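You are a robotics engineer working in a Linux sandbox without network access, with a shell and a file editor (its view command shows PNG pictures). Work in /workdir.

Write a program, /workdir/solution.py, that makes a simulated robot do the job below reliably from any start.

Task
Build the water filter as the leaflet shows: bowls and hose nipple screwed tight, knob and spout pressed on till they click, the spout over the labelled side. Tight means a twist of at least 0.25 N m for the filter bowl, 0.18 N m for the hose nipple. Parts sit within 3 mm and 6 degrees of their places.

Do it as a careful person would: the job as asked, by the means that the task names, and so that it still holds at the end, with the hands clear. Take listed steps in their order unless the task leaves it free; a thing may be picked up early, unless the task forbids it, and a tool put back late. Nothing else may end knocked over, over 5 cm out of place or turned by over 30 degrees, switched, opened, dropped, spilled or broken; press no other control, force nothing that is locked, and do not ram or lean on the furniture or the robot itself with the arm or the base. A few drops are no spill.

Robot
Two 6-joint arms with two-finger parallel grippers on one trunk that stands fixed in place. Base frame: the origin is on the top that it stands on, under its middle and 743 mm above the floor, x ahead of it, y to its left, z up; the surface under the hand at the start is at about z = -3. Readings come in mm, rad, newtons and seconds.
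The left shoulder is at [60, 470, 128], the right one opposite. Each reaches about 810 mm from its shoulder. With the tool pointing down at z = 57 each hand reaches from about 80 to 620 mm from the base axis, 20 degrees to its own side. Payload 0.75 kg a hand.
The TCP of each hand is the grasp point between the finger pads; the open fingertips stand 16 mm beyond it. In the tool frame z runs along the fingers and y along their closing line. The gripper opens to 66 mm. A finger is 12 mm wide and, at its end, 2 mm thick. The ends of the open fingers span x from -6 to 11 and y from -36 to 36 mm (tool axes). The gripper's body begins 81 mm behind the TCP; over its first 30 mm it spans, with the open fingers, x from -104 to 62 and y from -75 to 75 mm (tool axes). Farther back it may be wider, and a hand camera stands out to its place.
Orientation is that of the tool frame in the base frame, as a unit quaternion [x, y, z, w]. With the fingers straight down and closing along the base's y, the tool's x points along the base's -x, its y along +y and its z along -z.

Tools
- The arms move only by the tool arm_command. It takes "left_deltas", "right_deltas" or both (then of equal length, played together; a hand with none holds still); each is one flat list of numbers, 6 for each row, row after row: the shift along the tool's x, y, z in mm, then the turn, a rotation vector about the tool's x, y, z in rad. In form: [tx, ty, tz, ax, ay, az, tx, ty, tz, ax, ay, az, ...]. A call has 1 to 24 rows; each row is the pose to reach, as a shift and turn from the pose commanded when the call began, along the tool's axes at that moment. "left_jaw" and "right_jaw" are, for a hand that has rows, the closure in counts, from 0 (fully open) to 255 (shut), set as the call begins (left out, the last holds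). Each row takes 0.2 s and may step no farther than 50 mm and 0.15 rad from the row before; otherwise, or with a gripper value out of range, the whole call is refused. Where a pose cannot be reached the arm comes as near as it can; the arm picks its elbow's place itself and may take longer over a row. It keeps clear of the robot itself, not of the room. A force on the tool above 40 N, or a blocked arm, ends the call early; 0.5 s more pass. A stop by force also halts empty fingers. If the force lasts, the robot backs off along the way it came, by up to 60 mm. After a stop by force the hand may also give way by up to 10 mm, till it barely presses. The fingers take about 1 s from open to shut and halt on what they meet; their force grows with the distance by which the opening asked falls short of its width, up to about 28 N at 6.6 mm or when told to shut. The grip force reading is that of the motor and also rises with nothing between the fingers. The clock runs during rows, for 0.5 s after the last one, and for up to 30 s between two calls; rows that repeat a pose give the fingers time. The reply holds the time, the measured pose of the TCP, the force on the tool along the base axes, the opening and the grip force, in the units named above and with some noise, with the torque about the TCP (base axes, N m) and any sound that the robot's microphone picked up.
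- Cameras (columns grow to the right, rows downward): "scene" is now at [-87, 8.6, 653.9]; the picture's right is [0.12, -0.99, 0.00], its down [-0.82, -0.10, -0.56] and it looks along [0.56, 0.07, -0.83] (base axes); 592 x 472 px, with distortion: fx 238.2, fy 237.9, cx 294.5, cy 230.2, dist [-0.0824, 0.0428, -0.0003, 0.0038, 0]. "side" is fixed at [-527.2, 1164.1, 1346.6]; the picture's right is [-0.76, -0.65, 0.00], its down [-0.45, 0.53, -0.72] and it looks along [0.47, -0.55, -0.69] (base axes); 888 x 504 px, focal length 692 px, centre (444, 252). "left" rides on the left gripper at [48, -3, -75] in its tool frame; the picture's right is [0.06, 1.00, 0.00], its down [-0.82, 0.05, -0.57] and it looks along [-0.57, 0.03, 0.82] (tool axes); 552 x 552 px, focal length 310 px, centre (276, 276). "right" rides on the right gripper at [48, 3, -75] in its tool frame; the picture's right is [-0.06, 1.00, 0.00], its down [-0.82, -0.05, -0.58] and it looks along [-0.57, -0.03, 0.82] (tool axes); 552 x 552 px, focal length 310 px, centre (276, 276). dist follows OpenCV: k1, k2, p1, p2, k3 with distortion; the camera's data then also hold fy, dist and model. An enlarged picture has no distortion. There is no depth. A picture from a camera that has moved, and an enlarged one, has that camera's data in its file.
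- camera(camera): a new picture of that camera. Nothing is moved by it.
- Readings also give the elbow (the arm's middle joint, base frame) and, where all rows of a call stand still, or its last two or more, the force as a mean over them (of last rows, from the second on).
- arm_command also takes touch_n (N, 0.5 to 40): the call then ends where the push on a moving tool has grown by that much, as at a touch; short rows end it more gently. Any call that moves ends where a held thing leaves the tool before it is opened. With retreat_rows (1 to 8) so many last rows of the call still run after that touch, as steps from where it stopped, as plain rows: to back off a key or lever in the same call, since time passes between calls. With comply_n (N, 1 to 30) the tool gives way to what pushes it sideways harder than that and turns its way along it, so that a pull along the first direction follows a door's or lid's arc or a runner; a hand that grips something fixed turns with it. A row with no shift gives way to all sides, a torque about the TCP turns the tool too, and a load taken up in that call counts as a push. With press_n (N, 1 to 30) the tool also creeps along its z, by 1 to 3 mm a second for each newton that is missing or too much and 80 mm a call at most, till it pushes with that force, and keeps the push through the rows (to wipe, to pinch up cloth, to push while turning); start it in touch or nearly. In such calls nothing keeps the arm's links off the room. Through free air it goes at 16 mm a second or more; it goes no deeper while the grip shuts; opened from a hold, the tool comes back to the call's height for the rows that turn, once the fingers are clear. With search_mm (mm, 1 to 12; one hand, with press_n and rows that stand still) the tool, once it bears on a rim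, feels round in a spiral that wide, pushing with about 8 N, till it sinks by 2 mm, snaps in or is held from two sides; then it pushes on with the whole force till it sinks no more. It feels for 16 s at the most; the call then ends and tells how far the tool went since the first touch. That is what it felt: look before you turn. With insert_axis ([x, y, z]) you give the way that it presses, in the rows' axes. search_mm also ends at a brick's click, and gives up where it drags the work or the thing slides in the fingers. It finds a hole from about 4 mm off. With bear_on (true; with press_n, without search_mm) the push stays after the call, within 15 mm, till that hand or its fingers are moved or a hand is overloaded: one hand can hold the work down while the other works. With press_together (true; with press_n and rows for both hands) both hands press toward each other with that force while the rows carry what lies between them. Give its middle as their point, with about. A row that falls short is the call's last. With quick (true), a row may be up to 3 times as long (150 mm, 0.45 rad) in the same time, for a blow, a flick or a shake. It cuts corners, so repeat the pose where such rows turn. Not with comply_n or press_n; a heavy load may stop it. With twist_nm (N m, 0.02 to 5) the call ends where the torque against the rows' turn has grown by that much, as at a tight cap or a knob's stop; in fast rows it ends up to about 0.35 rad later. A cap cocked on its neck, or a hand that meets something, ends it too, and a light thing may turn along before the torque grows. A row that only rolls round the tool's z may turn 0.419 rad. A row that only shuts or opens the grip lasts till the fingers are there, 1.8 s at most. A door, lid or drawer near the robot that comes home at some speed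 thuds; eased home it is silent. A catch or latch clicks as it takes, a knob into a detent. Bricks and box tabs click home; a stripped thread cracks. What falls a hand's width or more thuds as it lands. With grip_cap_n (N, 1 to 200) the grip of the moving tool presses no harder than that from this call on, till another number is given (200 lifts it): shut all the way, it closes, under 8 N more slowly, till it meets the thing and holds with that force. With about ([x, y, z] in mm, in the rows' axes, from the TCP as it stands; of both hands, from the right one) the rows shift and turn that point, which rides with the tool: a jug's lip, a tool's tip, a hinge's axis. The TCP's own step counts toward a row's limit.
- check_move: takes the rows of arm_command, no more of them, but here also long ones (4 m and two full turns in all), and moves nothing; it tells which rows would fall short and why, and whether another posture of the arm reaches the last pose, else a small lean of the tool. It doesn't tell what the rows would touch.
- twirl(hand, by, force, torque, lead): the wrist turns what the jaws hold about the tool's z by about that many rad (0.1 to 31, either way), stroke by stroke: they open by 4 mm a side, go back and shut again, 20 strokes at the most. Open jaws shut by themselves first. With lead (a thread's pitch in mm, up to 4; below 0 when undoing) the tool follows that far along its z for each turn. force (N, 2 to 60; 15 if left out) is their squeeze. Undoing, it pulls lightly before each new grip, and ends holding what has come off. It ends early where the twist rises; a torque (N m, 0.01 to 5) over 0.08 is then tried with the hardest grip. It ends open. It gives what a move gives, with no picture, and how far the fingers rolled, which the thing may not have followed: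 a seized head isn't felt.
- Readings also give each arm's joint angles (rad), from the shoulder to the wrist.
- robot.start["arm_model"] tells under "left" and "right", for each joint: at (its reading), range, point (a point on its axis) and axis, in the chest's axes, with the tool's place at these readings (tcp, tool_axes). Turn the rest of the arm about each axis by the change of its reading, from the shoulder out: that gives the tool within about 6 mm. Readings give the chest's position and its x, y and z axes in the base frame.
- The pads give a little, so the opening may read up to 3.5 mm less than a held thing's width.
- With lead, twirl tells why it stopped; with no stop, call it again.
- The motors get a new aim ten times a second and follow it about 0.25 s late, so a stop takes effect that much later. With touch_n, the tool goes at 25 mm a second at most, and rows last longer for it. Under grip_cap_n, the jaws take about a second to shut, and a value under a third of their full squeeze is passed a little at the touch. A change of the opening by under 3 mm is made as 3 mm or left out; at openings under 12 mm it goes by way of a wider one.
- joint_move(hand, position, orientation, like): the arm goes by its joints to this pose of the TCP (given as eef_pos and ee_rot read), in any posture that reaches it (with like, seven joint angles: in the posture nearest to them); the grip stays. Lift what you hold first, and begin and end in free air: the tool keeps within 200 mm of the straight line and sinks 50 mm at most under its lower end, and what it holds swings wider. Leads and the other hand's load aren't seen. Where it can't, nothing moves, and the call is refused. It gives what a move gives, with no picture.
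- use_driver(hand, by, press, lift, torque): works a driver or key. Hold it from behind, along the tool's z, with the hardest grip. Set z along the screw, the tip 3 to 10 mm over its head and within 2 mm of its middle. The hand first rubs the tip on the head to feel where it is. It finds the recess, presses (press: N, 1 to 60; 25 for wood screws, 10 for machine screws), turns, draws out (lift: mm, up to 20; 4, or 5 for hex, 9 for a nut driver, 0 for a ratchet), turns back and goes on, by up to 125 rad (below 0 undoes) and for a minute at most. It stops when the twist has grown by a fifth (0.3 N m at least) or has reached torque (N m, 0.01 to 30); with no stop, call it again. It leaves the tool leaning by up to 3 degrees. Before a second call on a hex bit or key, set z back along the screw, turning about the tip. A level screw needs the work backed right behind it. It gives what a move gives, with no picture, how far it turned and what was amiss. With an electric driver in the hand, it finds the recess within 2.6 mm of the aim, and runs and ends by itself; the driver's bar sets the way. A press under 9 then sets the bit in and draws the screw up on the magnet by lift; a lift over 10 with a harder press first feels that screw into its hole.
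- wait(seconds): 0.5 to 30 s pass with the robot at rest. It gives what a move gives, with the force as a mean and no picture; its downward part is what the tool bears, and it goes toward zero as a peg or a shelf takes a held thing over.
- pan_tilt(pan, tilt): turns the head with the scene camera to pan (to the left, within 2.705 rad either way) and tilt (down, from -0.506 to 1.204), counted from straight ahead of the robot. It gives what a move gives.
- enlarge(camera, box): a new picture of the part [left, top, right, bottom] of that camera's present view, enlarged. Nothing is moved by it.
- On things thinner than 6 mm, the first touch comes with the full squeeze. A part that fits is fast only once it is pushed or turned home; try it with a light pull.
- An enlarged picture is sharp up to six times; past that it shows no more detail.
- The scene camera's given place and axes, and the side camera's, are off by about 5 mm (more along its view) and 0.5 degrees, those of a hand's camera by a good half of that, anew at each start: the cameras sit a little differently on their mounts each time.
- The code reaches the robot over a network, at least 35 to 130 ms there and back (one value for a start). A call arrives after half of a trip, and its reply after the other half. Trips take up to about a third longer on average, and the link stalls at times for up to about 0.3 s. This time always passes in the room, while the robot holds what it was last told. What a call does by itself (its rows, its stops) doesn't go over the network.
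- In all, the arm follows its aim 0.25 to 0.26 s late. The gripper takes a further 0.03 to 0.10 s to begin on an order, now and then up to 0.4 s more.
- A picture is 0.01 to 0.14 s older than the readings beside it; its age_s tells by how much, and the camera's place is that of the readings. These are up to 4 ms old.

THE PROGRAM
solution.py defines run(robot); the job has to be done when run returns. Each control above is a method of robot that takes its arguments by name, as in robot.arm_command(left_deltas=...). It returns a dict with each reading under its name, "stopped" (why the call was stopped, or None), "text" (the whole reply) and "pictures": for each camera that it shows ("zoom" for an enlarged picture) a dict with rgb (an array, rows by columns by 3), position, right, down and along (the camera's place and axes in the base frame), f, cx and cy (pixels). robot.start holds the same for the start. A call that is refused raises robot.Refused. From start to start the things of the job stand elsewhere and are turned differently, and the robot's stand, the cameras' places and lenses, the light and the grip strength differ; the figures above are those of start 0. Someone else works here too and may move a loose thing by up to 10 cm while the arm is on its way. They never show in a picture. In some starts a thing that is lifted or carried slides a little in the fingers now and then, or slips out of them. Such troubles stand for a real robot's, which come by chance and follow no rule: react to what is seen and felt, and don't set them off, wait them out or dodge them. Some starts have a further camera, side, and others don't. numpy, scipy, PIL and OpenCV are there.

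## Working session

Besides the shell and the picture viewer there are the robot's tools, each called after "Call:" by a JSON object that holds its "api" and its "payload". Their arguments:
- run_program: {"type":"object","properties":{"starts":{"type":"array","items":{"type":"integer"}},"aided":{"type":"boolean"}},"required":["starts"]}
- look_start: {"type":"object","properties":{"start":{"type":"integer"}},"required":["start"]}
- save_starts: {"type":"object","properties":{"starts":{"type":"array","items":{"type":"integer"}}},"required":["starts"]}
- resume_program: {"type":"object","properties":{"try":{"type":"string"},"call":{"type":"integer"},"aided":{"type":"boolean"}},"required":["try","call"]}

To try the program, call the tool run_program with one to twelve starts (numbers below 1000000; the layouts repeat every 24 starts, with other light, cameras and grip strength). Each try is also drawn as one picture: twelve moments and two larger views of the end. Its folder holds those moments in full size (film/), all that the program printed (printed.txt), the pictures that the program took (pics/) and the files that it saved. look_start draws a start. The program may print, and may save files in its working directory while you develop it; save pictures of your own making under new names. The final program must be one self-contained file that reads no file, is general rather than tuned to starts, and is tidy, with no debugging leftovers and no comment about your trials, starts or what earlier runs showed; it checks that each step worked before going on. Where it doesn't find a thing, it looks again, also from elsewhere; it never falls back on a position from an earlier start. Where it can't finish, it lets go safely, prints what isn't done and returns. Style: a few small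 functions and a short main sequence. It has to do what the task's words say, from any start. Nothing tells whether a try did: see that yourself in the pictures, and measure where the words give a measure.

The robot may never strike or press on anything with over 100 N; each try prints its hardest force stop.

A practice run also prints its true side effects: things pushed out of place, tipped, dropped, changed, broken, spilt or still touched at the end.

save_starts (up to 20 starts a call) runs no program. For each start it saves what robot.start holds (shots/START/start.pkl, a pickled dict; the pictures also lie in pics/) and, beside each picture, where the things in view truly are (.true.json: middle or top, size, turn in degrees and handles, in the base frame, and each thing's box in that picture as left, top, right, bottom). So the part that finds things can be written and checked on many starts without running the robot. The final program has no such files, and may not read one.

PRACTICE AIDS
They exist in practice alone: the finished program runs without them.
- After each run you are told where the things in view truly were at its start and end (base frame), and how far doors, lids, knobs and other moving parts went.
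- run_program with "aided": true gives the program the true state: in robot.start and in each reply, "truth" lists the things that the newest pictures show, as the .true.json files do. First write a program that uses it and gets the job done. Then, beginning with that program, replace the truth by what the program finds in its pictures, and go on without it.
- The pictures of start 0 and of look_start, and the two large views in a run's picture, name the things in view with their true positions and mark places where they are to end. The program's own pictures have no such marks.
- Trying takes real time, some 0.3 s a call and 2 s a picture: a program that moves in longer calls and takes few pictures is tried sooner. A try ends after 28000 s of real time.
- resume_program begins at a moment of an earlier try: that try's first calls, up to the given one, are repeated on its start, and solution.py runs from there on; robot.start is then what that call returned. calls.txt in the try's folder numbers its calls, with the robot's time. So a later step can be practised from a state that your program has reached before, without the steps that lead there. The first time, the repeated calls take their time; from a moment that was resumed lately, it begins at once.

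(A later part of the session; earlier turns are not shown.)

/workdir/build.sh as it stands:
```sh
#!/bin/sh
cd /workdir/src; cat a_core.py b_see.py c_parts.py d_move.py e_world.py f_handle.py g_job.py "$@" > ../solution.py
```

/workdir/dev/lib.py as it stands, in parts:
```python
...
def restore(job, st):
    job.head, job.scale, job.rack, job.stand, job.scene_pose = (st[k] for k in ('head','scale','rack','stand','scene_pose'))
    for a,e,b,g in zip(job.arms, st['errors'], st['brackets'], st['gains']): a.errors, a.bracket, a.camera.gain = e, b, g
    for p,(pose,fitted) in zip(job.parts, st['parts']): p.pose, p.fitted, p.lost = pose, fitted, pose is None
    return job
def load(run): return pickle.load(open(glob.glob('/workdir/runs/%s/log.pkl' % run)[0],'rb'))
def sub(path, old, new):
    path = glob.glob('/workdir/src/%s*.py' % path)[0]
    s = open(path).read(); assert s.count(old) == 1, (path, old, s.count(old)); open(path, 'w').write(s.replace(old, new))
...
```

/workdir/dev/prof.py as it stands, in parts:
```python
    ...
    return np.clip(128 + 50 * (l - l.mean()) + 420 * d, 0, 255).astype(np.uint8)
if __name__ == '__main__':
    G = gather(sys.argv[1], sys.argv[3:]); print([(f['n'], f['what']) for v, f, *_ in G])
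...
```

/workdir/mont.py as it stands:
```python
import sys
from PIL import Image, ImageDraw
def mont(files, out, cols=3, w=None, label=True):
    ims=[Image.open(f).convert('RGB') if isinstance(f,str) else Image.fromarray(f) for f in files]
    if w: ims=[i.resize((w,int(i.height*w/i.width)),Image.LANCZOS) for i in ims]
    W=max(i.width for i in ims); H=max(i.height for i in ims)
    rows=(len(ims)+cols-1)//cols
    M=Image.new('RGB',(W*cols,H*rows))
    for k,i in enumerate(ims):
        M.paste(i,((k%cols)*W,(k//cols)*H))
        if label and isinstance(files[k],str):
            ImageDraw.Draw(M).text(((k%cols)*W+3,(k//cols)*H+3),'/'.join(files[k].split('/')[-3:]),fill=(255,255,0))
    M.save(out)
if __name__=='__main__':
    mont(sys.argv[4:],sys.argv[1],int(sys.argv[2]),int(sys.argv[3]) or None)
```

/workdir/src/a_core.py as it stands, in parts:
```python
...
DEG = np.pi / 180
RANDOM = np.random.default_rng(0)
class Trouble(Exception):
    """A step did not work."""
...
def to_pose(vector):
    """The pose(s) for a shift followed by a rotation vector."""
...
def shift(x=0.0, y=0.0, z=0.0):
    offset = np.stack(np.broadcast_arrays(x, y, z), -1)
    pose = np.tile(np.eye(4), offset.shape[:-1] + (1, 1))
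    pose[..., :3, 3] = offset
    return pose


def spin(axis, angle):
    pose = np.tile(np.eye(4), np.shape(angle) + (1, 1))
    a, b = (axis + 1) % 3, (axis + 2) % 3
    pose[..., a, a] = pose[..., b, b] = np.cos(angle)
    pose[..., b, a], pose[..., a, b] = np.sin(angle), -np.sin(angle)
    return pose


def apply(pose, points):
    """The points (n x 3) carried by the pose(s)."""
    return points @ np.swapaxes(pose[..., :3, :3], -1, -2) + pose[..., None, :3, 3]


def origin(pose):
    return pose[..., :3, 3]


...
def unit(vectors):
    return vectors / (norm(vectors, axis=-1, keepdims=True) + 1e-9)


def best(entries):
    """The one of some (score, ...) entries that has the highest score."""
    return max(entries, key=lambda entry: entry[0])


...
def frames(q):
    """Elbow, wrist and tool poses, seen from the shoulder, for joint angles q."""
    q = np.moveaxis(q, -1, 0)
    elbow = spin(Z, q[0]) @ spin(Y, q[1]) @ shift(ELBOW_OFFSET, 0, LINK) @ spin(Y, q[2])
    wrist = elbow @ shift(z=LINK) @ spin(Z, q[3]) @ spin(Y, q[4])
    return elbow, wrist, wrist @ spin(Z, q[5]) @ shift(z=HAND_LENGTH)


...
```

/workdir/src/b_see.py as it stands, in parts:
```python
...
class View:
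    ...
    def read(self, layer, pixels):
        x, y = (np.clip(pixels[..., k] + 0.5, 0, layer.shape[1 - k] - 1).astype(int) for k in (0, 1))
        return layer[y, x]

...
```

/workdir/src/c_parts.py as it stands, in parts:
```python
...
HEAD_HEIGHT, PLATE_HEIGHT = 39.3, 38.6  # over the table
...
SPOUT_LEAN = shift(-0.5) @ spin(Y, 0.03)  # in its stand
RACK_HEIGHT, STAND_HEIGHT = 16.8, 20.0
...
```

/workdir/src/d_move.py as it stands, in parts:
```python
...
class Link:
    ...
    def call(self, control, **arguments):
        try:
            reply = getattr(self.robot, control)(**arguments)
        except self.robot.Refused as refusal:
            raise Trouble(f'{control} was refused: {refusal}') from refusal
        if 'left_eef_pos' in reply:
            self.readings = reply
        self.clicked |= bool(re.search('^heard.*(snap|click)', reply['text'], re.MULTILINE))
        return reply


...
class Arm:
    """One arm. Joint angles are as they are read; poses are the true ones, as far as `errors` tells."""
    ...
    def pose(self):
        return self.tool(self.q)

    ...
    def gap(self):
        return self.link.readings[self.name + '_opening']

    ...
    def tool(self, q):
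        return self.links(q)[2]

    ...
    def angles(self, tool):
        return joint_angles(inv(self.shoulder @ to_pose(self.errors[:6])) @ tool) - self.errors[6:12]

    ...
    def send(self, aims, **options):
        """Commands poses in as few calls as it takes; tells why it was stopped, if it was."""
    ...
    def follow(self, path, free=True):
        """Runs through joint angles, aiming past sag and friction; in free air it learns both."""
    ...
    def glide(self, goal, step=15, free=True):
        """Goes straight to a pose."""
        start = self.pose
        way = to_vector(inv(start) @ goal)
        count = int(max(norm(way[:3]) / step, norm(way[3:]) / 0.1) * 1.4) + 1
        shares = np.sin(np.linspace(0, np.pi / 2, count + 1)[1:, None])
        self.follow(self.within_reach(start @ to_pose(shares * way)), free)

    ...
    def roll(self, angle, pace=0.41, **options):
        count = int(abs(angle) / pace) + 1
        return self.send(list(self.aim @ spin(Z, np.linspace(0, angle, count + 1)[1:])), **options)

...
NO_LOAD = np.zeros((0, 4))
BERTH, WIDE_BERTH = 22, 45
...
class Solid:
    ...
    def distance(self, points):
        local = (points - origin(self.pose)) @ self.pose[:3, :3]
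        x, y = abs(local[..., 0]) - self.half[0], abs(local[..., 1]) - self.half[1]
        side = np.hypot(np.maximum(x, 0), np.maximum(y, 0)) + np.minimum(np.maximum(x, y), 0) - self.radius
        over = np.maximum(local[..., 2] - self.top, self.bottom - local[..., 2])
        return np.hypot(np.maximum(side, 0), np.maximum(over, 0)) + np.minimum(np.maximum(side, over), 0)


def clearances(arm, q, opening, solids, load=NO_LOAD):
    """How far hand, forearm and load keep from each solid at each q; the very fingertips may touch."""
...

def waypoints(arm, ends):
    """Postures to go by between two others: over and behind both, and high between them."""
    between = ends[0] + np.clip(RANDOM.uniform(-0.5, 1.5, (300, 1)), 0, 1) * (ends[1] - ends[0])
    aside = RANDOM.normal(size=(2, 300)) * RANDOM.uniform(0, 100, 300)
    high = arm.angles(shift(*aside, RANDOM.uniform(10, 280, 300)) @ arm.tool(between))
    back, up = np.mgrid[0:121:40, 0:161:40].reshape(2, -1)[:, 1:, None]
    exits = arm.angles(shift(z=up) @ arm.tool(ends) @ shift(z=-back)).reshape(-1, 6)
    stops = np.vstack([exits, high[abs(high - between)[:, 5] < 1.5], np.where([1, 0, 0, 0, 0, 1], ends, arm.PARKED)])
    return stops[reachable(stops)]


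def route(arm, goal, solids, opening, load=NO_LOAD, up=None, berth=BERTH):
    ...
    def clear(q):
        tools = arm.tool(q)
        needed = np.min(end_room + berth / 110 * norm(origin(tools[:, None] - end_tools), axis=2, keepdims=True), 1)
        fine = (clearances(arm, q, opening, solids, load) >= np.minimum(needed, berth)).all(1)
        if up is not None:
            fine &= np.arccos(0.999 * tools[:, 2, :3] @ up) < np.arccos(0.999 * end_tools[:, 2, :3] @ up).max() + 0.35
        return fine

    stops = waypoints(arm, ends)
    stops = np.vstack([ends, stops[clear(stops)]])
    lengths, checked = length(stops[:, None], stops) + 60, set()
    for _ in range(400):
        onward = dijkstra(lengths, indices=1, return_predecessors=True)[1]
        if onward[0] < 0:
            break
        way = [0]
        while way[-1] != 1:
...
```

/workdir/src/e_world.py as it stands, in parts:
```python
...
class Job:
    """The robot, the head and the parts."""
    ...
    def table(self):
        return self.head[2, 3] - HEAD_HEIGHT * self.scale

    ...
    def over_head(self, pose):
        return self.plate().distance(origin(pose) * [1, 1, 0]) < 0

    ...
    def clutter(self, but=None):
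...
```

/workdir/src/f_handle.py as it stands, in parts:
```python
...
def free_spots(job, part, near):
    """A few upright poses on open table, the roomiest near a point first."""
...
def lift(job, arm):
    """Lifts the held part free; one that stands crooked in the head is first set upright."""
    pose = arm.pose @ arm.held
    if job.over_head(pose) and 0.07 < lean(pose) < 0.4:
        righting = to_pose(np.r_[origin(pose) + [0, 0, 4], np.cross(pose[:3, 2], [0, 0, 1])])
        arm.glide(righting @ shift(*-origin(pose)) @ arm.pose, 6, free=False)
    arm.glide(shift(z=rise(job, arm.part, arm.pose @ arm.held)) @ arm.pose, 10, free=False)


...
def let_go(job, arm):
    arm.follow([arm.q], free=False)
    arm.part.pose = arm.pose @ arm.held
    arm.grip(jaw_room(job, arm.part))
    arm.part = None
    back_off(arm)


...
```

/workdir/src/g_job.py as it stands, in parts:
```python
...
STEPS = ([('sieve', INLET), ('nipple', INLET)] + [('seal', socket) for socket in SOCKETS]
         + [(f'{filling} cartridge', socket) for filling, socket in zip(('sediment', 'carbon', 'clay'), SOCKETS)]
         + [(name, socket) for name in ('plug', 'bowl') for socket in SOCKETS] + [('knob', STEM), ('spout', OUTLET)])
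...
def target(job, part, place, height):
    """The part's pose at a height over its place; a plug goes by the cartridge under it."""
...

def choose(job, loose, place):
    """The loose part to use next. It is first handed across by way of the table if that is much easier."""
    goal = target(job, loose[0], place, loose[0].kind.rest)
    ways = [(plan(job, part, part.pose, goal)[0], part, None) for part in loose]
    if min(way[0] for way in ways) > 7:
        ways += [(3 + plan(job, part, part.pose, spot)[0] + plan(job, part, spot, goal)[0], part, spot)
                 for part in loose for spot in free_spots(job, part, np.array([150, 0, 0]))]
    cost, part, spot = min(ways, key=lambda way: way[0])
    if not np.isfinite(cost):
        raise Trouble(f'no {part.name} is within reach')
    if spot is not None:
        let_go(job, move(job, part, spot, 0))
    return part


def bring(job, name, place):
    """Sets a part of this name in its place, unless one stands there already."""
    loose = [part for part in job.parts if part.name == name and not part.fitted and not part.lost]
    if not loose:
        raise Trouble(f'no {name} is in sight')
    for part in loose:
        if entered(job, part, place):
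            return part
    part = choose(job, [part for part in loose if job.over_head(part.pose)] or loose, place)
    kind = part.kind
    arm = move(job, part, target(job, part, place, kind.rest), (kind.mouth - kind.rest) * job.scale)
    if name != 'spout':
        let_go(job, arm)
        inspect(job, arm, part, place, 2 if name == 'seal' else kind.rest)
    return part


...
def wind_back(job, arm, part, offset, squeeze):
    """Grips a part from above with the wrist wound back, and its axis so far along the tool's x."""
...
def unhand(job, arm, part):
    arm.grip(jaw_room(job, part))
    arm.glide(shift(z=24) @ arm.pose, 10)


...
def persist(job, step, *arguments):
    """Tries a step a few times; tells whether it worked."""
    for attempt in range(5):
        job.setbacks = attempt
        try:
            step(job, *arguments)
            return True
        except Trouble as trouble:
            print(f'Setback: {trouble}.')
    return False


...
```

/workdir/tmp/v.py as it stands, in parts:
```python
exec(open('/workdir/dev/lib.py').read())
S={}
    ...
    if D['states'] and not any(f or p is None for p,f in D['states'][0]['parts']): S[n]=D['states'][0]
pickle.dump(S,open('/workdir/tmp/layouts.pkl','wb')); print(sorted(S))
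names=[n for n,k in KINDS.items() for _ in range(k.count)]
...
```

View /workdir/tmp/s.png

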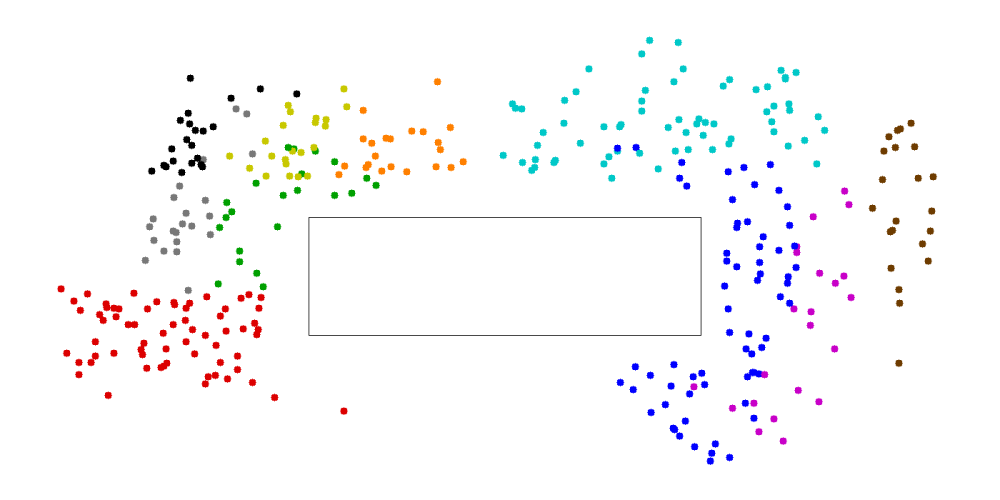

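```bash
cd /workdir && python - <<'E'
exec(open('/workdir/dev/lib.py').read())
s=open('src/g_job.py').read()
a=s.index('def choose('); b=s.index('def bring(')
s=s[:a]+'''def detours(job, part, goal):
    """Moves that make a part easier to fit: it is handed across by way of the table, or a neighbour goes aside."""
    for mover in job.parts:
        if mover.lost or mover.fitted or mover.name == 'spout':
            continue
        start, away = mover.pose, origin(mover.pose - part.pose)
        if mover is not part and (norm(away) > 45 + 0.8 * mover.kind.height or job.over_head(start)):
            continue
        for spot in free_spots(job, mover, np.array([150, 0, 0]) if mover is part else origin(start) + 150 * unit(away)):
            cost = 3 + plan(job, mover, start, spot)[0]
            if np.isfinite(cost):
                mover.pose = spot
                rest = plan(job, part, part.pose, goal)[0]
                mover.pose = start
                yield cost + (rest if mover is part else min(rest, norm(away))), mover, spot


def choose(job, loose, place):
    """The loose part to use next; where that makes it much easier, something is first moved on the table."""
    goal = target(job, loose[0], place, loose[0].kind.rest)
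    for _ in range(4):
        ways = [(plan(job, part, part.pose, goal)[0], part, None) for part in loose]
        if min(way[0] for way in ways) > 7:
            ways += [way for part in loose for way in detours(job, part, goal)]
        cost, part, spot = min(ways, key=lambda way: way[0])
        if not np.isfinite(cost):
            break
        if spot is None:
            return part
        let_go(job, move(job, part, spot, 0))
    raise Trouble(f'no {loose[0].name} is within reach')


'''+s[b:]
open('src/g_job.py','w').write(s)
E
cat > dev/t_kin.py <<'E'
# kinematic dry run on random layouts: t_kin.py FROM TO  (negative numbers -1..-24 = the seen layouts)
exec(open('/workdir/dev/lib.py').read())
import io, contextlib
L = pickle.load(open('/workdir/tmp/layouts.pkl', 'rb'))
def layout(seed):
    if seed < 0: return restore(Job(FakeRobot), L[-seed - 1])
    rng = np.random.default_rng(seed); base = L[rng.choice(list(L))]; job = restore(Job(FakeRobot), base)
    job.scale = s = rng.uniform(.87, 1.02); job.head = shift(rng.uniform(265, 315), rng.uniform(-100, 185), -4 + HEAD_HEIGHT * s) @ spin(Z, rng.uniform(-8, 8) * DEG)
    like = [l for l in L.values() if abs(l['head'][1, 3] - job.head[1, 3]) < 130]
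    def draw(get, spread):
        l = like[rng.integers(len(like))]; p = job.head @ inv(l['head']) @ get(l); p[:2, 3] += rng.normal(size=2) * spread; return p
    for p in job.parts: p.pose = None
    job.rack = job.stand = None
    def room(pts): return min(sol.distance(pts * [1, 1, 0] + [0, 0, -2]).min() for sol in job.clutter()[1:])
    while True:
        p = draw(lambda l: l['rack'], 15) @ spin(Z, rng.normal() * .1); p[2, 3] = -4 + RACK_HEIGHT * s
        if room(apply(p, np.array([(x, y, 0) for x in (-120, -60, 0, 60, 120) for y in (-38, 38)]) * s)) > -12: job.rack = p; break
    for k, part in enumerate(p for p in job.parts if p.name == 'seal'): part.pose = shift(*origin(job.rack @ shift((k - 1) * 78 * s)))
    for k in [15] + list(rng.permutation([k for k, p in enumerate(job.parts) if p.name not in ('seal', 'spout')])):
        part = job.parts[k]; spread = 50 if rng.random() < .04 else 20
        for t in itertools.count():
            p = draw(lambda l: l['stand'] if k == 15 else l['parts'][k][0], spread + t / 10)
            if 85 < p[0, 3] < 530 and room(origin(p)[None]) > (50 if k == 15 else part.kind.radius) * s + 18: break
        if k == 15: job.stand = shift(*p[:2, 3], -4 + STAND_HEIGHT * s) @ spin(Z, rng.uniform(140, 220) * DEG); part.pose = job.stand @ SPOUT_LEAN
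        else: part.pose = shift(*p[:2, 3], -4)
    return job
def put_at(arm, T): arm.link.readings = {**arm.link.readings, arm.name + '_eef_pos': origin(T), arm.name + '_ee_rot': Rotation.from_matrix(T[:3, :3]).as_quat(), arm.name + '_opening': arm.opening or WAIST[0]}; arm.aim = T
WAIST = [10]
Arm.send = lambda self, aims, **k: put_at(self, aims[-1])
Arm.follow = lambda self, path, free=True: put_at(self, self.shoulder @ frames(path[-1])[2])
Arm.push = lambda *a: None
def in_grip(job, arm, part): WAIST[0] = part.kind.waist * job.scale; arm.send([arm.aim]); return True
def examine(job, arm, part, *a): return True
def check_hold(job, arm): arm.part.pose = arm.pose @ arm.held; return 0
def lower(arm, goal, h): arm.glide(goal @ inv(arm.held)); return 0
def run_down(job, arm, part): wind_back(job, arm, part, 0, 16); arm.roll(5.7); unhand(job, arm, part)
def tighten(job, arm, part): wind_back(job, arm, part, 3.5, 16); unhand(job, arm, part); return 1
def press_home(job, arm, most): job.link.clicked = True
track_head = lambda job: np.eye(4); take_stock = table_views = seek_lost = lambda *a, **k: None
_inspect, _plan, _move = inspect, plan, move
def inspect(job, arm, part, place, height):
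    _inspect(job, arm, part, place, height)
    if part.name == 'seal' and height == 2: part.pose = part.pose @ spin(Z, RANDOM.uniform(0, 7)) @ spin(Y, .05)
def plan(job, part, *a):
    out = _plan(job, part, *a)
    if sys._getframe(1).f_code.co_name == 'grasp' and out[0] > 5: print('%s:%s%.0f' % (part.name[:4], out[1].name[0], out[0]))
    return out
def move(job, part, goal, depth):
    if not job.over_head(goal): print('ASIDE', part.name[:4], origin(part.pose)[:2].astype(int), origin(goal)[:2].astype(int))
    return _move(job, part, goal, depth)
def dry(seed, upto=16):
    job = layout(seed)
    for arm in job.arms: arm.follow([Arm.PARKED])
    for k, step in enumerate(STEPS[:upto]):
        if not persist(job, fit, *step): print('FAILED', k); break
    else: upto < 16 or persist(job, clear_hands)
    return job
if __name__ == '__main__':
    for seed in map(int, sys.argv[2:]) if sys.argv[1] == 'only' else range(int(sys.argv[1]), int(sys.argv[2])):
        t0 = time.time(); text = io.StringIO()
        with contextlib.redirect_stdout(text): job = dry(seed)
        lines = [k + ('x%d' % n if (n := len(list(g))) > 1 else '') for k, g in itertools.groupby(text.getvalue().replace('Setback: ', '').splitlines())]
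        print(seed, 'y%.0f' % job.head[1, 3], '%.0fs' % (time.time() - t0), *lines, flush=True)
E
(timeout 560 python dev/t_kin.py -22 0 > tmp/a.txt 2>&1 & timeout 560 python dev/t_kin.py 0 40 > tmp/b.txt 2>&1; wait); cat tmp/a.txt tmp/b.txt | cut -c1-250
```

```text
-22 y137 15s
-21 y95 15s seal:l5x2 seal:l6
-20 y-9 17s
-19 y-64 29s seal:l7 the left arm finds no clear way. seal:l7
-18 y115 17s
-17 y133 16s
-16 y99 16s
-15 y-4 23s seal:l5 ASIDE bowl [ 462 -200] [ 360 -315]
-14 y90 15s seal:l5x3
-13 y109 16s seal:l5
-12 y180 18s
-11 y89 21s
-10 y-47 17s seal:l5 seal:l7
-9 y153 20s seal:l5x2
-8 y120 16s
-7 y128 15s
-6 y157 18s
-5 y111 15s
-4 y114 16s
-3 y-85 14s seal:l5 seal:l7
-2 y8 14s seal:l5
-1 y107 16s plug:r7
0 y-95 24s seal:l5 seal:l8
1 y170 22s ASIDE carb [423 431] [120 270]
2 y-74 36s seal:l5 seal:l6 seal:l8 the left arm finds no clear way. seal:l8
3 y66 15s seal:l5x3
4 y-77 25s siev:l6 seal:l5 seal:l8
5 y-19 14s nipp:l6 seal:l6
6 y7 17s seal:l7
7 y-36 13s seal:l6
8 y125 24s seal:l9
9 y122 15s seal:l5x2
10 y-57 22s seal:l6x2 seal:l8
11 y-92 21s seal:l6 seal:l8
12 y-49 16s seal:l6
13 y-25 17s seal:l6
14 y145 22s seal:l5x2
15 y-87 19s seal:l7
16 y-1 13s seal:l5x2 seal:l6
17 y5 16s seal:l5x2 seal:l6
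18 y-76 19s seal:l6
19 y-83 14s seal:l7
20 y49 15s
21 y-75 22s seal:l7
22 y86 19s
23 y-68 15s seal:l6
24 y44 16s
25 y5 17s seal:l6x3
26 y103 32s seal:l6 seal:l10 seal:l18
27 y-8 15s seal:l6
```

```bash
cd /workdir && sed -i "s/out\[0\] > 5: print/out[0] > 6 + 3 * (part.name == 'seal'): print/" dev/t_kin.py && cat > tmp/v.py <<'E'
__name__='x'
exec(open('/workdir/dev/t_kin.py').read())
_route=route
def route(arm,goal,solids,opening,load=NO_LOAD,up=None,berth=BERTH):
    try: return _route(arm,goal,solids,opening,load,up,berth)
    except Trouble:
        if berth<8:
            ends=np.array([arm.q,goal]); r=clearances(arm,ends,opening,solids,load); print(ends, origin(arm.tool(ends)))
            for e in r: print([(int(k),round(e[k])) for k in np.argsort(e)[:5]])
            st=waypoints(arm,ends); print(len(st))
            q=np.linspace(*ends,20); r=clearances(arm,q,opening,solids,load); print(r.min(1).round(),r.argmin(1), np.arccos(arm.tool(q)[:,2,:3]@up))
        raise
for s in (-19,2): dry(s,5)
E
python tmp/v.py
```

```text
[[-0.74  0.28  1.91 -0.22  1.47  2.68]
 [-1.22  0.9   0.75  0.17  0.87 -0.31]] [[ 243.51  253.95   63.61]
 [ 329.59 -147.83   81.3 ]]
[(20, 35), (21, 35), (22, 44), (42, 50), (26, 71)]
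[(6, 20), (9, 24), (3, 32), (5, 34), (28, 44)]
205
[ 35.  30.  25.  22.  16.   9.   1. -11. -17. -18. -19. -18. -17. -14. -10.  -8.  -7.  -2.   3.  20.] [20 20 20 20 29 26 26  3  3  3  3  3  3  3  3  5  5  6  9  6] [0.   0.1  0.19 0.27 0.35 0.41 0.46 0.5  0.52 0.54 0.54 0.52 0.5  0.46 0.41 0.34 0.27 0.19 0.1   nan]
Setback: the left arm finds no clear way./workdir/tmp/v.py:11: RuntimeWarning: invalid value encountered in arccos
  q=np.linspace(*ends,20); r=clearances(arm,q,opening,solids,load); print(r.min(1).round(),r.argmin(1), np.arccos(arm.tool(q)[:,2,:3]@up))
```

```bash
cd /workdir && python - <<'E'
exec(open('/workdir/dev/lib.py').read())
sub('a_','''def best(entries):''','''def righted(pose, up=(0, 0, 1)):
    """The pose(s), turned on the spot so that their own direction `up` is vertical."""
    vertical = pose[..., 2, :3]
    turn = unit(np.cross(up, vertical)) * np.arccos(np.clip(vertical @ up, -1, 1))[..., None]
    return pose @ to_pose(np.concatenate([np.zeros_like(turn), turn], -1))


def best(entries):''')
sub('f_','''        righting = to_pose(np.r_[origin(pose) + [0, 0, 4], np.cross(pose[:3, 2], [0, 0, 1])])
        arm.glide(righting @ shift(*-origin(pose)) @ arm.pose, 6, free=False)
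''','''        arm.glide(shift(z=4) @ righted(pose) @ inv(arm.held), 6, free=False)
''')
sub('d_','''def waypoints(arm, ends):
    """Postures to go by between two others: over and behind both, and high between them."""''','''def waypoints(arm, ends, up):
    """Postures to go by between two others: over and behind both, and high between them."""''')
sub('d_','''    high = arm.angles(shift(*aside, RANDOM.uniform(10, 280, 300)) @ arm.tool(between))
''','''    tools = arm.tool(between) if up is None else righted(arm.tool(between), up)
    high = arm.angles(shift(*aside, RANDOM.uniform(10, 280, 300)) @ tools)
''')
sub('d_','stops = waypoints(arm, ends)','stops = waypoints(arm, ends, up)')
E
(python dev/t_kin.py 0 120 > tmp/ka.txt 2>&1 & python dev/t_kin.py 120 240 > tmp/kb.txt 2>&1 &) ; ./build.sh z_dev.py
```

```text
(no output)
```

Call:
{"api": "run_program", "payload": {"starts": [22,23,38,37,42,124,125,129]}}

```text
start 22: the program ran to its end; ended at 1349 s after 962 calls; force stops 0; side effects: none; picture: runs/027_start22/film.png
truly, at the start (base frame, mm): rubber seal middle [266.0, 502.0, 17.0], turned -104.0 degrees; sediment cartridge middle [479.0, 335.0, 50.0], turned -81.0 degrees; end plug middle [189.0, -94.0, 11.0], turned -74.0 degrees; rubber seal middle [246.0, 427.0, 17.0], turned -104.0 degrees; carbon cartridge middle [360.0, 466.0, 50.0], turned -133.0 degrees; end plug middle [226.0, -190.0, 11.0], turned -110.0 degrees; rubber seal middle [227.0, 351.0, 17.0], turned -104.0 degrees; clay cartridge middle [413.0, 244.0, 50.0], turned -98.0 degrees; end plug middle [382.0, -229.0, 11.0], turned -91.0 degrees; inlet sieve middle [381.0, 326.0, 12.0], turned -106.0 degrees; filter bowl middle [469.0, -60.0, 70.0], turned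 -102.0 degrees; filter bowl middle [425.0, -158.0, 70.0], turned -97.0 degrees; filter bowl middle [509.0, -249.0, 70.0], turned -85.0 degrees; hose nipple middle [485.0, 402.0, 21.0], turned -85.0 degrees; filter tap knob middle [304.0, -281.0, 9.0], turned -114.0 degrees; filter spout middle [286.0, -353.0, 104.0], turned -98.0 degrees
truly, at the end (base frame, mm): rubber seal middle [298.0, -21.0, 37.0], turned -137.0 degrees; sediment cartridge middle [310.0, 174.0, 87.0], turned -115.0 degrees; end plug middle [310.0, 174.0, 142.0], turned -93.0 degrees; rubber seal middle [303.0, 77.0, 37.0], turned -153.0 degrees; carbon cartridge middle [304.0, 76.0, 87.0], turned 177.0 degrees; end plug middle [304.0, 77.0, 143.0], turned 153.0 degrees; rubber seal middle [310.0, 175.0, 37.0], turned -141.0 degrees; clay cartridge middle [297.0, -22.0, 87.0], turned -132.0 degrees; end plug middle [297.0, -22.0, 141.0], turned -49.0 degrees; inlet sieve middle [315.0, 253.0, 55.0], turned -110.0 degrees; filter bowl middle [310.0, 174.0, 112.0], turned -101.0 degrees; filter bowl middle [304.0, 76.0, 112.0], turned -174.0 degrees; filter bowl middle [298.0, -22.0, 112.0], turned -70.0 degrees; hose nipple middle [315.0, 254.0, 70.0], turned 57.0 degrees; filter tap knob middle [319.0, -108.0, 56.0], turned 168.0 degrees; filter spout middle [229.0, -102.0, 124.0], turned -95.0 degrees
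The filter is built.
real 1829 s, cpu 153, 206 MB

start 23: the program ran to its end; ended at 1295 s after 913 calls; force stops 0; side effects: none; picture: runs/027_start23/film.png
truly, at the start (base frame, mm): rubber seal middle [269.0, 522.0, 16.0], turned -105.0 degrees; sediment cartridge middle [441.0, 322.0, 47.0], turned -89.0 degrees; end plug middle [120.0, -91.0, 9.0], turned -66.0 degrees; rubber seal middle [249.0, 446.0, 16.0], turned -105.0 degrees; carbon cartridge middle [373.0, 440.0, 47.0], turned -96.0 degrees; end plug middle [220.0, -196.0, 9.0], turned -88.0 degrees; rubber seal middle [228.0, 369.0, 16.0], turned -105.0 degrees; clay cartridge middle [436.0, 156.0, 47.0], turned -88.0 degrees; end plug middle [374.0, -214.0, 9.0], turned -95.0 degrees; inlet sieve middle [440.0, 264.0, 10.0], turned -121.0 degrees; filter bowl middle [413.0, -79.0, 66.0], turned -86.0 degrees; filter bowl middle [504.0, -140.0, 66.0], turned -111.0 degrees; filter bowl middle [471.0, -261.0, 66.0], turned -120.0 degrees; hose nipple middle [352.0, 385.0, 19.0], turned -72.0 degrees; filter tap knob middle [168.0, -214.0, 8.0], turned -103.0 degrees; filter spout middle [272.0, -353.0, 99.0], turned -87.0 degrees
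truly, at the end (base frame, mm): rubber seal middle [317.0, 158.0, 35.0], turned -139.0 degrees; sediment cartridge middle [316.0, 158.0, 82.0], turned -109.0 degrees; end plug middle [317.0, 157.0, 135.0], turned -25.0 degrees; rubber seal middle [301.0, -30.0, 35.0], turned -169.0 degrees; carbon cartridge middle [309.0, 64.0, 82.0], turned -142.0 degrees; end plug middle [309.0, 64.0, 135.0], turned 27.0 degrees; rubber seal middle [308.0, 63.0, 35.0], turned -156.0 degrees; clay cartridge middle [300.0, -31.0, 82.0], turned -108.0 degrees; end plug middle [301.0, -30.0, 135.0], turned -70.0 degrees; inlet sieve middle [324.0, 234.0, 52.0], turned 98.0 degrees; filter bowl middle [317.0, 157.0, 106.0], turned -16.0 degrees; filter bowl middle [309.0, 63.0, 106.0], turned 1.0 degrees; filter bowl middle [301.0, -31.0, 106.0], turned -50.0 degrees; hose nipple middle [323.0, 234.0, 66.0], turned -58.0 degrees; filter tap knob middle [318.0, -114.0, 53.0], turned 146.0 degrees; filter spout middle [232.0, -106.0, 118.0], turned -97.0 degrees
The filter is built.
real 1761 s, cpu 137, 214 MB

start 38: the program ran to its end; ended at 1323 s after 929 calls; force stops 0; side effects: none; picture: runs/027_start38/film.png
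truly, at the start (base frame, mm): rubber seal middle [196.0, 450.0, 9.0], turned -94.0 degrees; sediment cartridge middle [471.0, 229.0, 43.0], turned -89.0 degrees; end plug middle [203.0, -277.0, 4.0], turned -89.0 degrees; rubber seal middle [191.0, 376.0, 9.0], turned -94.0 degrees; carbon cartridge middle [404.0, 377.0, 43.0], turned -101.0 degrees; end plug middle [441.0, -124.0, 4.0], turned -82.0 degrees; rubber seal middle [186.0, 303.0, 9.0], turned -94.0 degrees; clay cartridge middle [405.0, 175.0, 43.0], turned -65.0 degrees; end plug middle [400.0, -299.0, 4.0], turned -73.0 degrees; inlet sieve middle [284.0, 302.0, 5.0], turned -115.0 degrees; filter bowl middle [442.0, -39.0, 64.0], turned -75.0 degrees; filter bowl middle [459.0, -197.0, 64.0], turned -97.0 degrees; filter bowl middle [528.0, -299.0, 64.0], turned -120.0 degrees; hose nipple middle [473.0, 288.0, 14.0], turned -58.0 degrees; filter tap knob middle [285.0, -379.0, 3.0], turned -75.0 degrees; filter spout middle [412.0, -407.0, 99.0], turned -95.0 degrees
truly, at the end (base frame, mm): rubber seal middle [307.0, -101.0, 31.0], turned 57.0 degrees; sediment cartridge middle [303.0, 97.0, 81.0], turned -117.0 degrees; end plug middle [303.0, 98.0, 136.0], turned -177.0 degrees; rubber seal middle [305.0, -1.0, 31.0], turned 27.0 degrees; carbon cartridge middle [305.0, -1.0, 81.0], turned -144.0 degrees; end plug middle [308.0, -101.0, 136.0], turned 10.0 degrees; rubber seal middle [302.0, 97.0, 31.0], turned -154.0 degrees; clay cartridge middle [308.0, -101.0, 81.0], turned -62.0 degrees; end plug middle [304.0, -1.0, 137.0], turned -101.0 degrees; inlet sieve middle [301.0, 179.0, 49.0], turned -129.0 degrees; filter bowl middle [303.0, 98.0, 106.0], turned -79.0 degrees; filter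 bowl middle [308.0, -101.0, 106.0], turned -85.0 degrees; filter bowl middle [305.0, -1.0, 106.0], turned -109.0 degrees; hose nipple middle [301.0, 180.0, 64.0], turned 110.0 degrees; filter tap knob middle [336.0, -186.0, 50.0], turned -118.0 degrees; filter spout middle [245.0, -188.0, 119.0], turned -89.0 degrees
The filter is built.
real 1787 s, cpu 152, 214 MB

start 37: the program ran to its end; ended at 1350 s after 995 calls; force stops 0; side effects: none; picture: runs/027_start37/film.png
truly, at the start (base frame, mm): rubber seal middle [295.0, 490.0, 11.0], turned -101.0 degrees; sediment cartridge middle [460.0, 319.0, 38.0], turned -127.0 degrees; end plug middle [90.0, -117.0, 3.0], turned -128.0 degrees; rubber seal middle [282.0, 422.0, 11.0], turned -101.0 degrees; carbon cartridge middle [481.0, 403.0, 38.0], turned -78.0 degrees; end plug middle [156.0, -100.0, 3.0], turned -110.0 degrees; rubber seal middle [269.0, 354.0, 11.0], turned -101.0 degrees; clay cartridge middle [447.0, 137.0, 38.0], turned -85.0 degrees; end plug middle [325.0, -228.0, 3.0], turned -105.0 degrees; inlet sieve middle [447.0, 252.0, 4.0], turned -95.0 degrees; filter bowl middle [396.0, -43.0, 56.0], turned -91.0 degrees; filter bowl middle [506.0, -133.0, 56.0], turned -108.0 degrees; filter bowl middle [423.0, -276.0, 56.0], turned -87.0 degrees; hose nipple middle [392.0, 433.0, 12.0], turned -109.0 degrees; filter tap knob middle [340.0, -293.0, 2.0], turned -101.0 degrees; filter spout middle [331.0, -373.0, 87.0], turned -85.0 degrees
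truly, at the end (base frame, mm): rubber seal middle [296.0, 5.0, 27.0], turned 178.0 degrees; sediment cartridge middle [306.0, 180.0, 71.0], turned -159.0 degrees; end plug middle [301.0, 91.0, 121.0], turned -86.0 degrees; rubber seal middle [300.0, 93.0, 27.0], turned -154.0 degrees; carbon cartridge middle [301.0, 92.0, 71.0], turned -95.0 degrees; end plug middle [306.0, 179.0, 121.0], turned -83.0 degrees; rubber seal middle [305.0, 181.0, 27.0], turned -152.0 degrees; clay cartridge middle [296.0, 5.0, 71.0], turned -115.0 degrees; end plug middle [296.0, 6.0, 120.0], turned -168.0 degrees; inlet sieve middle [310.0, 253.0, 43.0], turned -56.0 degrees; filter bowl middle [306.0, 181.0, 93.0], turned -133.0 degrees; filter bowl middle [523.0, -99.0, 20.0], turned -130.0 degrees; filter bowl middle [301.0, 93.0, 93.0], turned 20.0 degrees; hose nipple middle [310.0, 253.0, 56.0], turned 76.0 degrees; filter tap knob middle [340.0, -293.0, 2.0], turned -101.0 degrees; filter spout middle [331.0, -373.0, 87.0], turned -85.0 degrees
Setback: the bowl does not go in.
Setback: the right arm was stopped: stopped in row 21 (right hand): the held thing left the tool; the commanded pose is now the measured one.
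Setback: no bowl is within reach.
Setback: no bowl is within reach.
Setback: no bowl is within reach.
Setback: no bowl is within reach.
Setback: no bowl is within reach.
Not fitted: bowl, knob, spout
real 1818 s, cpu 199, 220 MB

start 42: the program ran to its end; ended at 1461 s after 1021 calls; force stops 0; side effects: none; picture: runs/027_start42/film.png
truly, at the start (base frame, mm): rubber seal middle [142.0, 238.0, 11.0], turned -99.0 degrees; sediment cartridge middle [370.0, 156.0, 43.0], turned -107.0 degrees; end plug middle [163.0, -299.0, 5.0], turned -120.0 degrees; rubber seal middle [130.0, 163.0, 11.0], turned -99.0 degrees; carbon cartridge middle [375.0, 291.0, 43.0], turned -116.0 degrees; end plug middle [393.0, -315.0, 5.0], turned -80.0 degrees; rubber seal middle [119.0, 88.0, 11.0], turned -99.0 degrees; clay cartridge middle [415.0, 54.0, 43.0], turned -65.0 degrees; end plug middle [340.0, -338.0, 5.0], turned -80.0 degrees; inlet sieve middle [249.0, 180.0, 6.0], turned -80.0 degrees; filter bowl middle [396.0, -127.0, 63.0], turned -65.0 degrees; filter bowl middle [410.0, -219.0, 63.0], turned -80.0 degrees; filter bowl middle [486.0, -305.0, 63.0], turned -71.0 degrees; hose nipple middle [242.0, 261.0, 15.0], turned -72.0 degrees; filter tap knob middle [176.0, -362.0, 4.0], turned -87.0 degrees; filter spout middle [319.0, -481.0, 96.0], turned -117.0 degrees
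truly, at the end (base frame, mm): rubber seal middle [281.0, -171.0, 31.0], turned 131.0 degrees; sediment cartridge middle [272.0, 22.0, 79.0], turned -120.0 degrees; end plug middle [276.0, -75.0, 133.0], turned -117.0 degrees; rubber seal middle [276.0, -74.0, 31.0], turned 54.0 degrees; carbon cartridge middle [276.0, -75.0, 79.0], turned -128.0 degrees; end plug middle [279.0, -169.0, 133.0], turned 87.0 degrees; rubber seal middle [273.0, 21.0, 31.0], turned 173.0 degrees; clay cartridge middle [279.0, -169.0, 79.0], turned -47.0 degrees; end plug middle [272.0, 22.0, 133.0], turned -92.0 degrees; inlet sieve middle [270.0, 99.0, 49.0], turned -93.0 degrees; filter bowl middle [273.0, 21.0, 103.0], turned -178.0 degrees; filter bowl middle [276.0, -74.0, 103.0], turned 168.0 degrees; filter bowl middle [280.0, -170.0, 103.0], turned 161.0 degrees; hose nipple middle [269.0, 99.0, 63.0], turned -59.0 degrees; filter tap knob middle [309.0, -251.0, 49.0], turned -143.0 degrees; filter spout middle [221.0, -254.0, 115.0], turned -89.0 degrees
Setback: the nipple is not all the way home.
Setback: the seal is not in its place.
The filter is built.
real 1942 s, cpu 199, 223 MB

start 124: the program ran to its end; ended at 1256 s after 850 calls; force stops 0; side effects: none; picture: runs/027_start124/film.png
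truly, at the start (base frame, mm): rubber seal middle [266.0, 589.0, 16.0], turned -93.0 degrees; sediment cartridge middle [481.0, 284.0, 52.0], turned -56.0 degrees; end plug middle [81.0, -110.0, 12.0], turned -65.0 degrees; rubber seal middle [262.0, 510.0, 16.0], turned -93.0 degrees; carbon cartridge middle [480.0, 373.0, 52.0], turned -67.0 degrees; end plug middle [172.0, -151.0, 12.0], turned -121.0 degrees; rubber seal middle [258.0, 432.0, 16.0], turned -93.0 degrees; clay cartridge middle [398.0, 233.0, 52.0], turned -97.0 degrees; end plug middle [401.0, -176.0, 12.0], turned -85.0 degrees; inlet sieve middle [416.0, 338.0, 13.0], turned -73.0 degrees; filter bowl middle [469.0, 46.0, 73.0], turned -117.0 degrees; filter bowl middle [445.0, -96.0, 73.0], turned -68.0 degrees; filter bowl middle [495.0, -191.0, 73.0], turned -87.0 degrees; hose nipple middle [405.0, 434.0, 22.0], turned -92.0 degrees; filter tap knob middle [245.0, -200.0, 10.0], turned -102.0 degrees; filter spout middle [322.0, -333.0, 109.0], turned -121.0 degrees
truly, at the end (base frame, mm): rubber seal middle [279.0, 220.0, 39.0], turned 42.0 degrees; sediment cartridge middle [281.0, 220.0, 90.0], turned -55.0 degrees; end plug middle [281.0, 219.0, 147.0], turned -18.0 degrees; rubber seal middle [282.0, 119.0, 39.0], turned -150.0 degrees; carbon cartridge middle [283.0, 118.0, 90.0], turned -73.0 degrees; end plug middle [283.0, 118.0, 147.0], turned -105.0 degrees; rubber seal middle [286.0, 16.0, 39.0], turned -153.0 degrees; clay cartridge middle [285.0, 15.0, 90.0], turned -126.0 degrees; end plug middle [284.0, 15.0, 147.0], turned -25.0 degrees; inlet sieve middle [279.0, 302.0, 58.0], turned -102.0 degrees; filter bowl middle [280.0, 219.0, 116.0], turned -118.0 degrees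; filter bowl middle [282.0, 118.0, 116.0], turned -40.0 degrees; filter bowl middle [284.0, 16.0, 116.0], turned -103.0 degrees; hose nipple middle [279.0, 303.0, 73.0], turned 55.0 degrees; filter tap knob middle [313.0, -72.0, 58.0], turned -174.0 degrees; filter spout middle [219.0, -73.0, 129.0], turned -90.0 degrees
The filter is built.
real 1669 s, cpu 131, 214 MB

start 125: the program ran to its end; ended at 1261 s after 843 calls; force stops 0; side effects: none; picture: runs/027_start125/film.png
truly, at the start (base frame, mm): rubber seal middle [208.0, 581.0, 15.0], turned -93.0 degrees; sediment cartridge middle [404.0, 409.0, 45.0], turned -94.0 degrees; end plug middle [149.0, 26.0, 9.0], turned -112.0 degrees; rubber seal middle [205.0, 506.0, 15.0], turned -93.0 degrees; carbon cartridge middle [421.0, 491.0, 45.0], turned -101.0 degrees; end plug middle [236.0, -157.0, 9.0], turned -98.0 degrees; rubber seal middle [201.0, 431.0, 15.0], turned -93.0 degrees; clay cartridge middle [408.0, 276.0, 45.0], turned -70.0 degrees; end plug middle [281.0, -88.0, 9.0], turned -94.0 degrees; inlet sieve middle [394.0, 356.0, 10.0], turned -79.0 degrees; filter bowl middle [384.0, 133.0, 64.0], turned -93.0 degrees; filter bowl middle [425.0, -22.0, 64.0], turned -116.0 degrees; filter bowl middle [516.0, -32.0, 64.0], turned -86.0 degrees; hose nipple middle [354.0, 501.0, 18.0], turned -66.0 degrees; filter tap knob middle [296.0, -163.0, 7.0], turned -53.0 degrees; filter spout middle [289.0, -279.0, 96.0], turned -62.0 degrees
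truly, at the end (base frame, mm): rubber seal middle [263.0, 248.0, 33.0], turned -136.0 degrees; sediment cartridge middle [265.0, 248.0, 79.0], turned -122.0 degrees; end plug middle [265.0, 247.0, 130.0], turned -81.0 degrees; rubber seal middle [267.0, 65.0, 33.0], turned -167.0 degrees; carbon cartridge middle [267.0, 156.0, 79.0], turned -161.0 degrees; end plug middle [267.0, 66.0, 130.0], turned -142.0 degrees; rubber seal middle [265.0, 157.0, 33.0], turned -151.0 degrees; clay cartridge middle [268.0, 66.0, 79.0], turned -100.0 degrees; end plug middle [267.0, 156.0, 131.0], turned -62.0 degrees; inlet sieve middle [264.0, 323.0, 50.0], turned -3.0 degrees; filter bowl middle [265.0, 248.0, 103.0], turned -165.0 degrees; filter bowl middle [266.0, 157.0, 103.0], turned 158.0 degrees; filter bowl middle [268.0, 65.0, 103.0], turned -129.0 degrees; hose nipple middle [264.0, 324.0, 64.0], turned 53.0 degrees; filter tap knob middle [293.0, -13.0, 51.0], turned -127.0 degrees; filter spout middle [209.0, -15.0, 114.0], turned -90.0 degrees
The filter is built.
real 1782 s, cpu 137, 210 MB

start 129: the program ran to its end; ended at 1218 s after 854 calls; force stops 0; side effects: none; picture: runs/027_start129/film.png
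truly, at the start (base frame, mm): rubber seal middle [192.0, 372.0, 12.0], turned -111.0 degrees; sediment cartridge middle [417.0, 161.0, 43.0], turned -84.0 degrees; end plug middle [140.0, -262.0, 6.0], turned -118.0 degrees; rubber seal middle [167.0, 308.0, 12.0], turned -111.0 degrees; carbon cartridge middle [360.0, 293.0, 43.0], turned -80.0 degrees; end plug middle [199.0, -242.0, 6.0], turned -90.0 degrees; rubber seal middle [143.0, 243.0, 12.0], turned -111.0 degrees; clay cartridge middle [416.0, 67.0, 43.0], turned -79.0 degrees; end plug middle [382.0, -284.0, 6.0], turned -108.0 degrees; inlet sieve middle [337.0, 183.0, 7.0], turned -98.0 degrees; filter bowl middle [404.0, -142.0, 62.0], turned -100.0 degrees; filter bowl middle [460.0, -254.0, 62.0], turned -84.0 degrees; filter bowl middle [484.0, -333.0, 62.0], turned -93.0 degrees; hose nipple middle [289.0, 333.0, 16.0], turned -78.0 degrees; filter tap knob middle [131.0, -368.0, 5.0], turned -83.0 degrees; filter spout middle [448.0, -445.0, 94.0], turned -101.0 degrees
truly, at the end (base frame, mm): rubber seal middle [287.0, -136.0, 31.0], turned -13.0 degrees; sediment cartridge middle [265.0, 47.0, 78.0], turned -106.0 degrees; end plug middle [276.0, -46.0, 129.0], turned -126.0 degrees; rubber seal middle [276.0, -45.0, 31.0], turned -164.0 degrees; carbon cartridge middle [276.0, -46.0, 78.0], turned -119.0 degrees; end plug middle [265.0, 48.0, 129.0], turned 157.0 degrees; rubber seal middle [265.0, 47.0, 31.0], turned -164.0 degrees; clay cartridge middle [287.0, -138.0, 78.0], turned -133.0 degrees; end plug middle [288.0, -138.0, 130.0], turned 155.0 degrees; inlet sieve middle [255.0, 122.0, 48.0], turned -107.0 degrees; filter bowl middle [265.0, 46.0, 101.0], turned -138.0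 degrees; filter bowl middle [287.0, -137.0, 101.0], turned -77.0 degrees; filter bowl middle [276.0, -45.0, 101.0], turned -100.0 degrees; hose nipple middle [256.0, 122.0, 62.0], turned -3.0 degrees; filter tap knob middle [321.0, -214.0, 49.0], turned -150.0 degrees; filter spout middle [236.0, -223.0, 113.0], turned -86.0 degrees
The filter is built.
real 1731 s, cpu 146, 210 MB
```

```bash
cd /workdir; awk '/STEP 12/,/STEP 13/' runs/027_start37/log.txt | grep -v "settle\|^[^ ]* [^ ]*   head" | sed 's/  */ /g' | cut -c1-170 | head -36; cat tmp/ka.txt tmp/kb.txt | awk 'NF>3' | cut -c1-200; cat tmp/ka.txt tmp/kb.txt | wc -l
```

```text
[650 920s] === STEP 12 bowl
[650 920s] take bowl right [ 495.1 -127.7 -4. ] lean 0 cost 1.9 tilt 0.60
[653 931s] see check_place bowl r score 0.68 0.67 moved [ 0.1 -0.9 -0. ] tilt [-0. -0.1] head [ 248.2 -245.3 -39.3] gap 53.6
[655 933s] see check_place bowl r score 0.67 0.67 moved [ 0.1 0. -0.1] tilt [-0.1 -0.2] head [ 248.4 -245.2 -39.4] gap 53.6
[681 960s] see check_place bowl r score 0.47 0.44 moved [ 0.4 0.8 -0. ] tilt [-0. -0.2] head [ 248.7 -244.3 -39.4] gap 32.9
[685 966s] see put bowl r score 0.54 0.58 0.68 0.70 moved [-0.7 -0.5 0.3] tilt [-0.2 -1.2] head [ 5.2 6.5 151.7] gap 32.9
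[703 983s] see put bowl r score 0.70 0.71 0.73 0.75 moved [-0.3 -0.2 0.1] tilt [-0.8 -1.6] head [ 5.2 8.8 143.4] gap 32.9
[721 1002s] see put bowl r score 0.19 0.26 0.34 0.60 moved [-0.6 -3.9 -0.4] tilt [0.3 1.2] head [ 2.5 3.8 35.4] gap 32.7
[721 1002s] SLIP 4.0 bowl
[738 1020s] lowered [ 1.1 4.3 12.2] F [-3.2, -5.5, 0.3]
[741 1021s] see put bowl r score 0.67 0.67 0.67 0.67 moved [-0.2 -0.6 0. ] tilt [0.2 1. ] head [-0.3 -4.3 24.1] gap 32.7
[758 1039s] lowered [ 2.6 4.7 13.1] F [0.3, 0.8, 1.6]
[761 1040s] see put bowl r score 0.44 0.66 0.66 0.66 moved [-1. -2.1 -0.1] tilt [-0.4 -0.1] head [ 4. 6.2 40. ] gap 32.8
[778 1059s] lowered [ 0.9 3.6 10.5] F [-1.6, -1.3, -0.8]
[781 1060s] see put bowl r score 0.33 0.45 0.36 0.62 moved [-1.5 -4.4 -0. ] tilt [-0.2 0.7] head [ 5.6 5.4 42.5] gap 32.7
[781 1060s] SLIP 4.6 bowl
[794 1075s] lowered [0.5 4.9 9.2] F [0.9, 1.7, 2.3]
[797 1076s] see put bowl r score 0.31 0.34 0.35 0.51 moved [-1.2 -3.9 -0.4] tilt [0.4 0.5] head [ 1.9 6.5 37.7] gap 32.7
[797 1076s] SLIP 4.1 bowl
[814 1094s] lowered [ 2.2 3.1 10.1] F [0.2, -1.3, -0.6]
[817 1095s] see put bowl r score 0.31 0.33 0.38 0.62 moved [-1.2 -3.1 -0.2] tilt [-0.4 0.2] head [ 2.7 6.4 40.1] gap 32.7
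[817 1095s] SLIP 3.3 bowl
[833 1113s] lowered [1.9 3.6 8.1] F [4.9, 12.0, -0.3]
[836 1114s] see put bowl r score 0.30 0.40 0.33 0.65 moved [-1.3 -4.6 0.2] tilt [0.1 0.5] head [ 1.3 6.7 39. ] gap 32.7
[836 1114s] SLIP 4.8 bowl
[836 1114s] TROUBLE the bowl does not go in ['put', 'move', 'bring', 'fit', 'persist', 'run']
[839 1126s] NEWS ['follow', 'travel', 'go', 'carry'] stopped in row 21 (right hand): the held thing left the tool; the commanded pose is now the measured one ['stopped in
[839 1126s] TROUBLE the right arm was stopped: stopped in row 21 (right hand): the held thing left the tool; the commanded pose is now the measured one ['follow', 'travel
[852 1132s] STOCK 8 [('bowl', array([463.5, -53.1, 24.5]), 90)]
[852 1132s] take bowl right [ 413.1 -271.3 -4. ] lean 0 cost 2.1 tilt 0.60
[854 1168s] see check_place bowl r score 0.65 0.69 moved [-0.7 -1.9 0.2] tilt [0.2 0.3] head [ 161.9 -415.6 -39.1] gap 54.3
[856 1170s] see check_place bowl r score 0.69 0.71 moved [ 0.2 -0. 0.1] tilt [0.3 0.4] head [ 162.1 -415.7 -39. ] gap 54.3
[867 1181s] see check_place bowl r score 0.58 0.58 moved [ 0. -0.2 0. ] tilt [0.3 0.4] head [ 162.1 -415.9 -39. ] gap 33.7
[872 1192s] see put bowl r score 0.66 0.68 0.71 0.75 moved [-0.2 -0.1 0.1] tilt [0.4 0.3] head [ 0.4 -2.3 135.5] gap 33.7
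[880 1199s] see put bowl r score 0.70 0.67 0.73 0.74 moved [-0.3 -0.3 0.1] tilt [-0. 0.1] head [ 0. 0.6 129.6] gap 33.7
[887 1207s] see put bowl r score 0.60 0.60 0.60 0.60 moved [0.1 0.4 0.1] tilt [-0.2 -0.2] head [ 0.6 0.9 26.3] gap 33.7
1 y170 112s ASIDE carb [423 431] [120 270]
26 y103 45s seal:l10 seal:l18
31 y35 38s ASIDE bowl [437 -16] [135  60]
32 y-8 6s no seal is within reach.x5 FAILED 4
41 y136 44s spou:r11 the right arm finds no clear way.x5
44 y176 39s the right arm finds no clear way.x2
46 y77 7s no seal is within reach.x5 FAILED 3
57 y-3 19s ASIDE carb [436 350] [375 390]
60 y182 26s seal:l14
66 y78 22s seal:l12
73 y181 21s siev:l7
124 y113 113s no spout is within reach.x5 FAILED 15
131 y-58 20s ASIDE sedi [485 114] [135  30]
132 y151 30s the left arm finds no clear way.x2
135 y181 43s ASIDE bowl [455 114] [150 210]
136 y6 21s no seal is within reach.x5 FAILED 4
142 y174 41s ASIDE carb [425 413] [ 90 255]
143 y86 40s ASIDE clay [401 221] [120 135]
150 y-5 21s seal:l11
151 y97 89s the right arm finds no clear way.x5 FAILED 14
157 y-44 17s nipp:l7
158 y69 8s no seal is within reach.x5 FAILED 4
159 y-17 22s no spout is within reach.x5 FAILED 15
162 y132 16s no spout is within reach.x5 FAILED 15
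173 y40 28s seal:l10
176 y148 15s seal:l12 no seal is within reach.x5 FAILED 4
184 y105 10s a pose is beyond the left arm.x5 FAILED 13
188 y75 16s spou:r11
171
```

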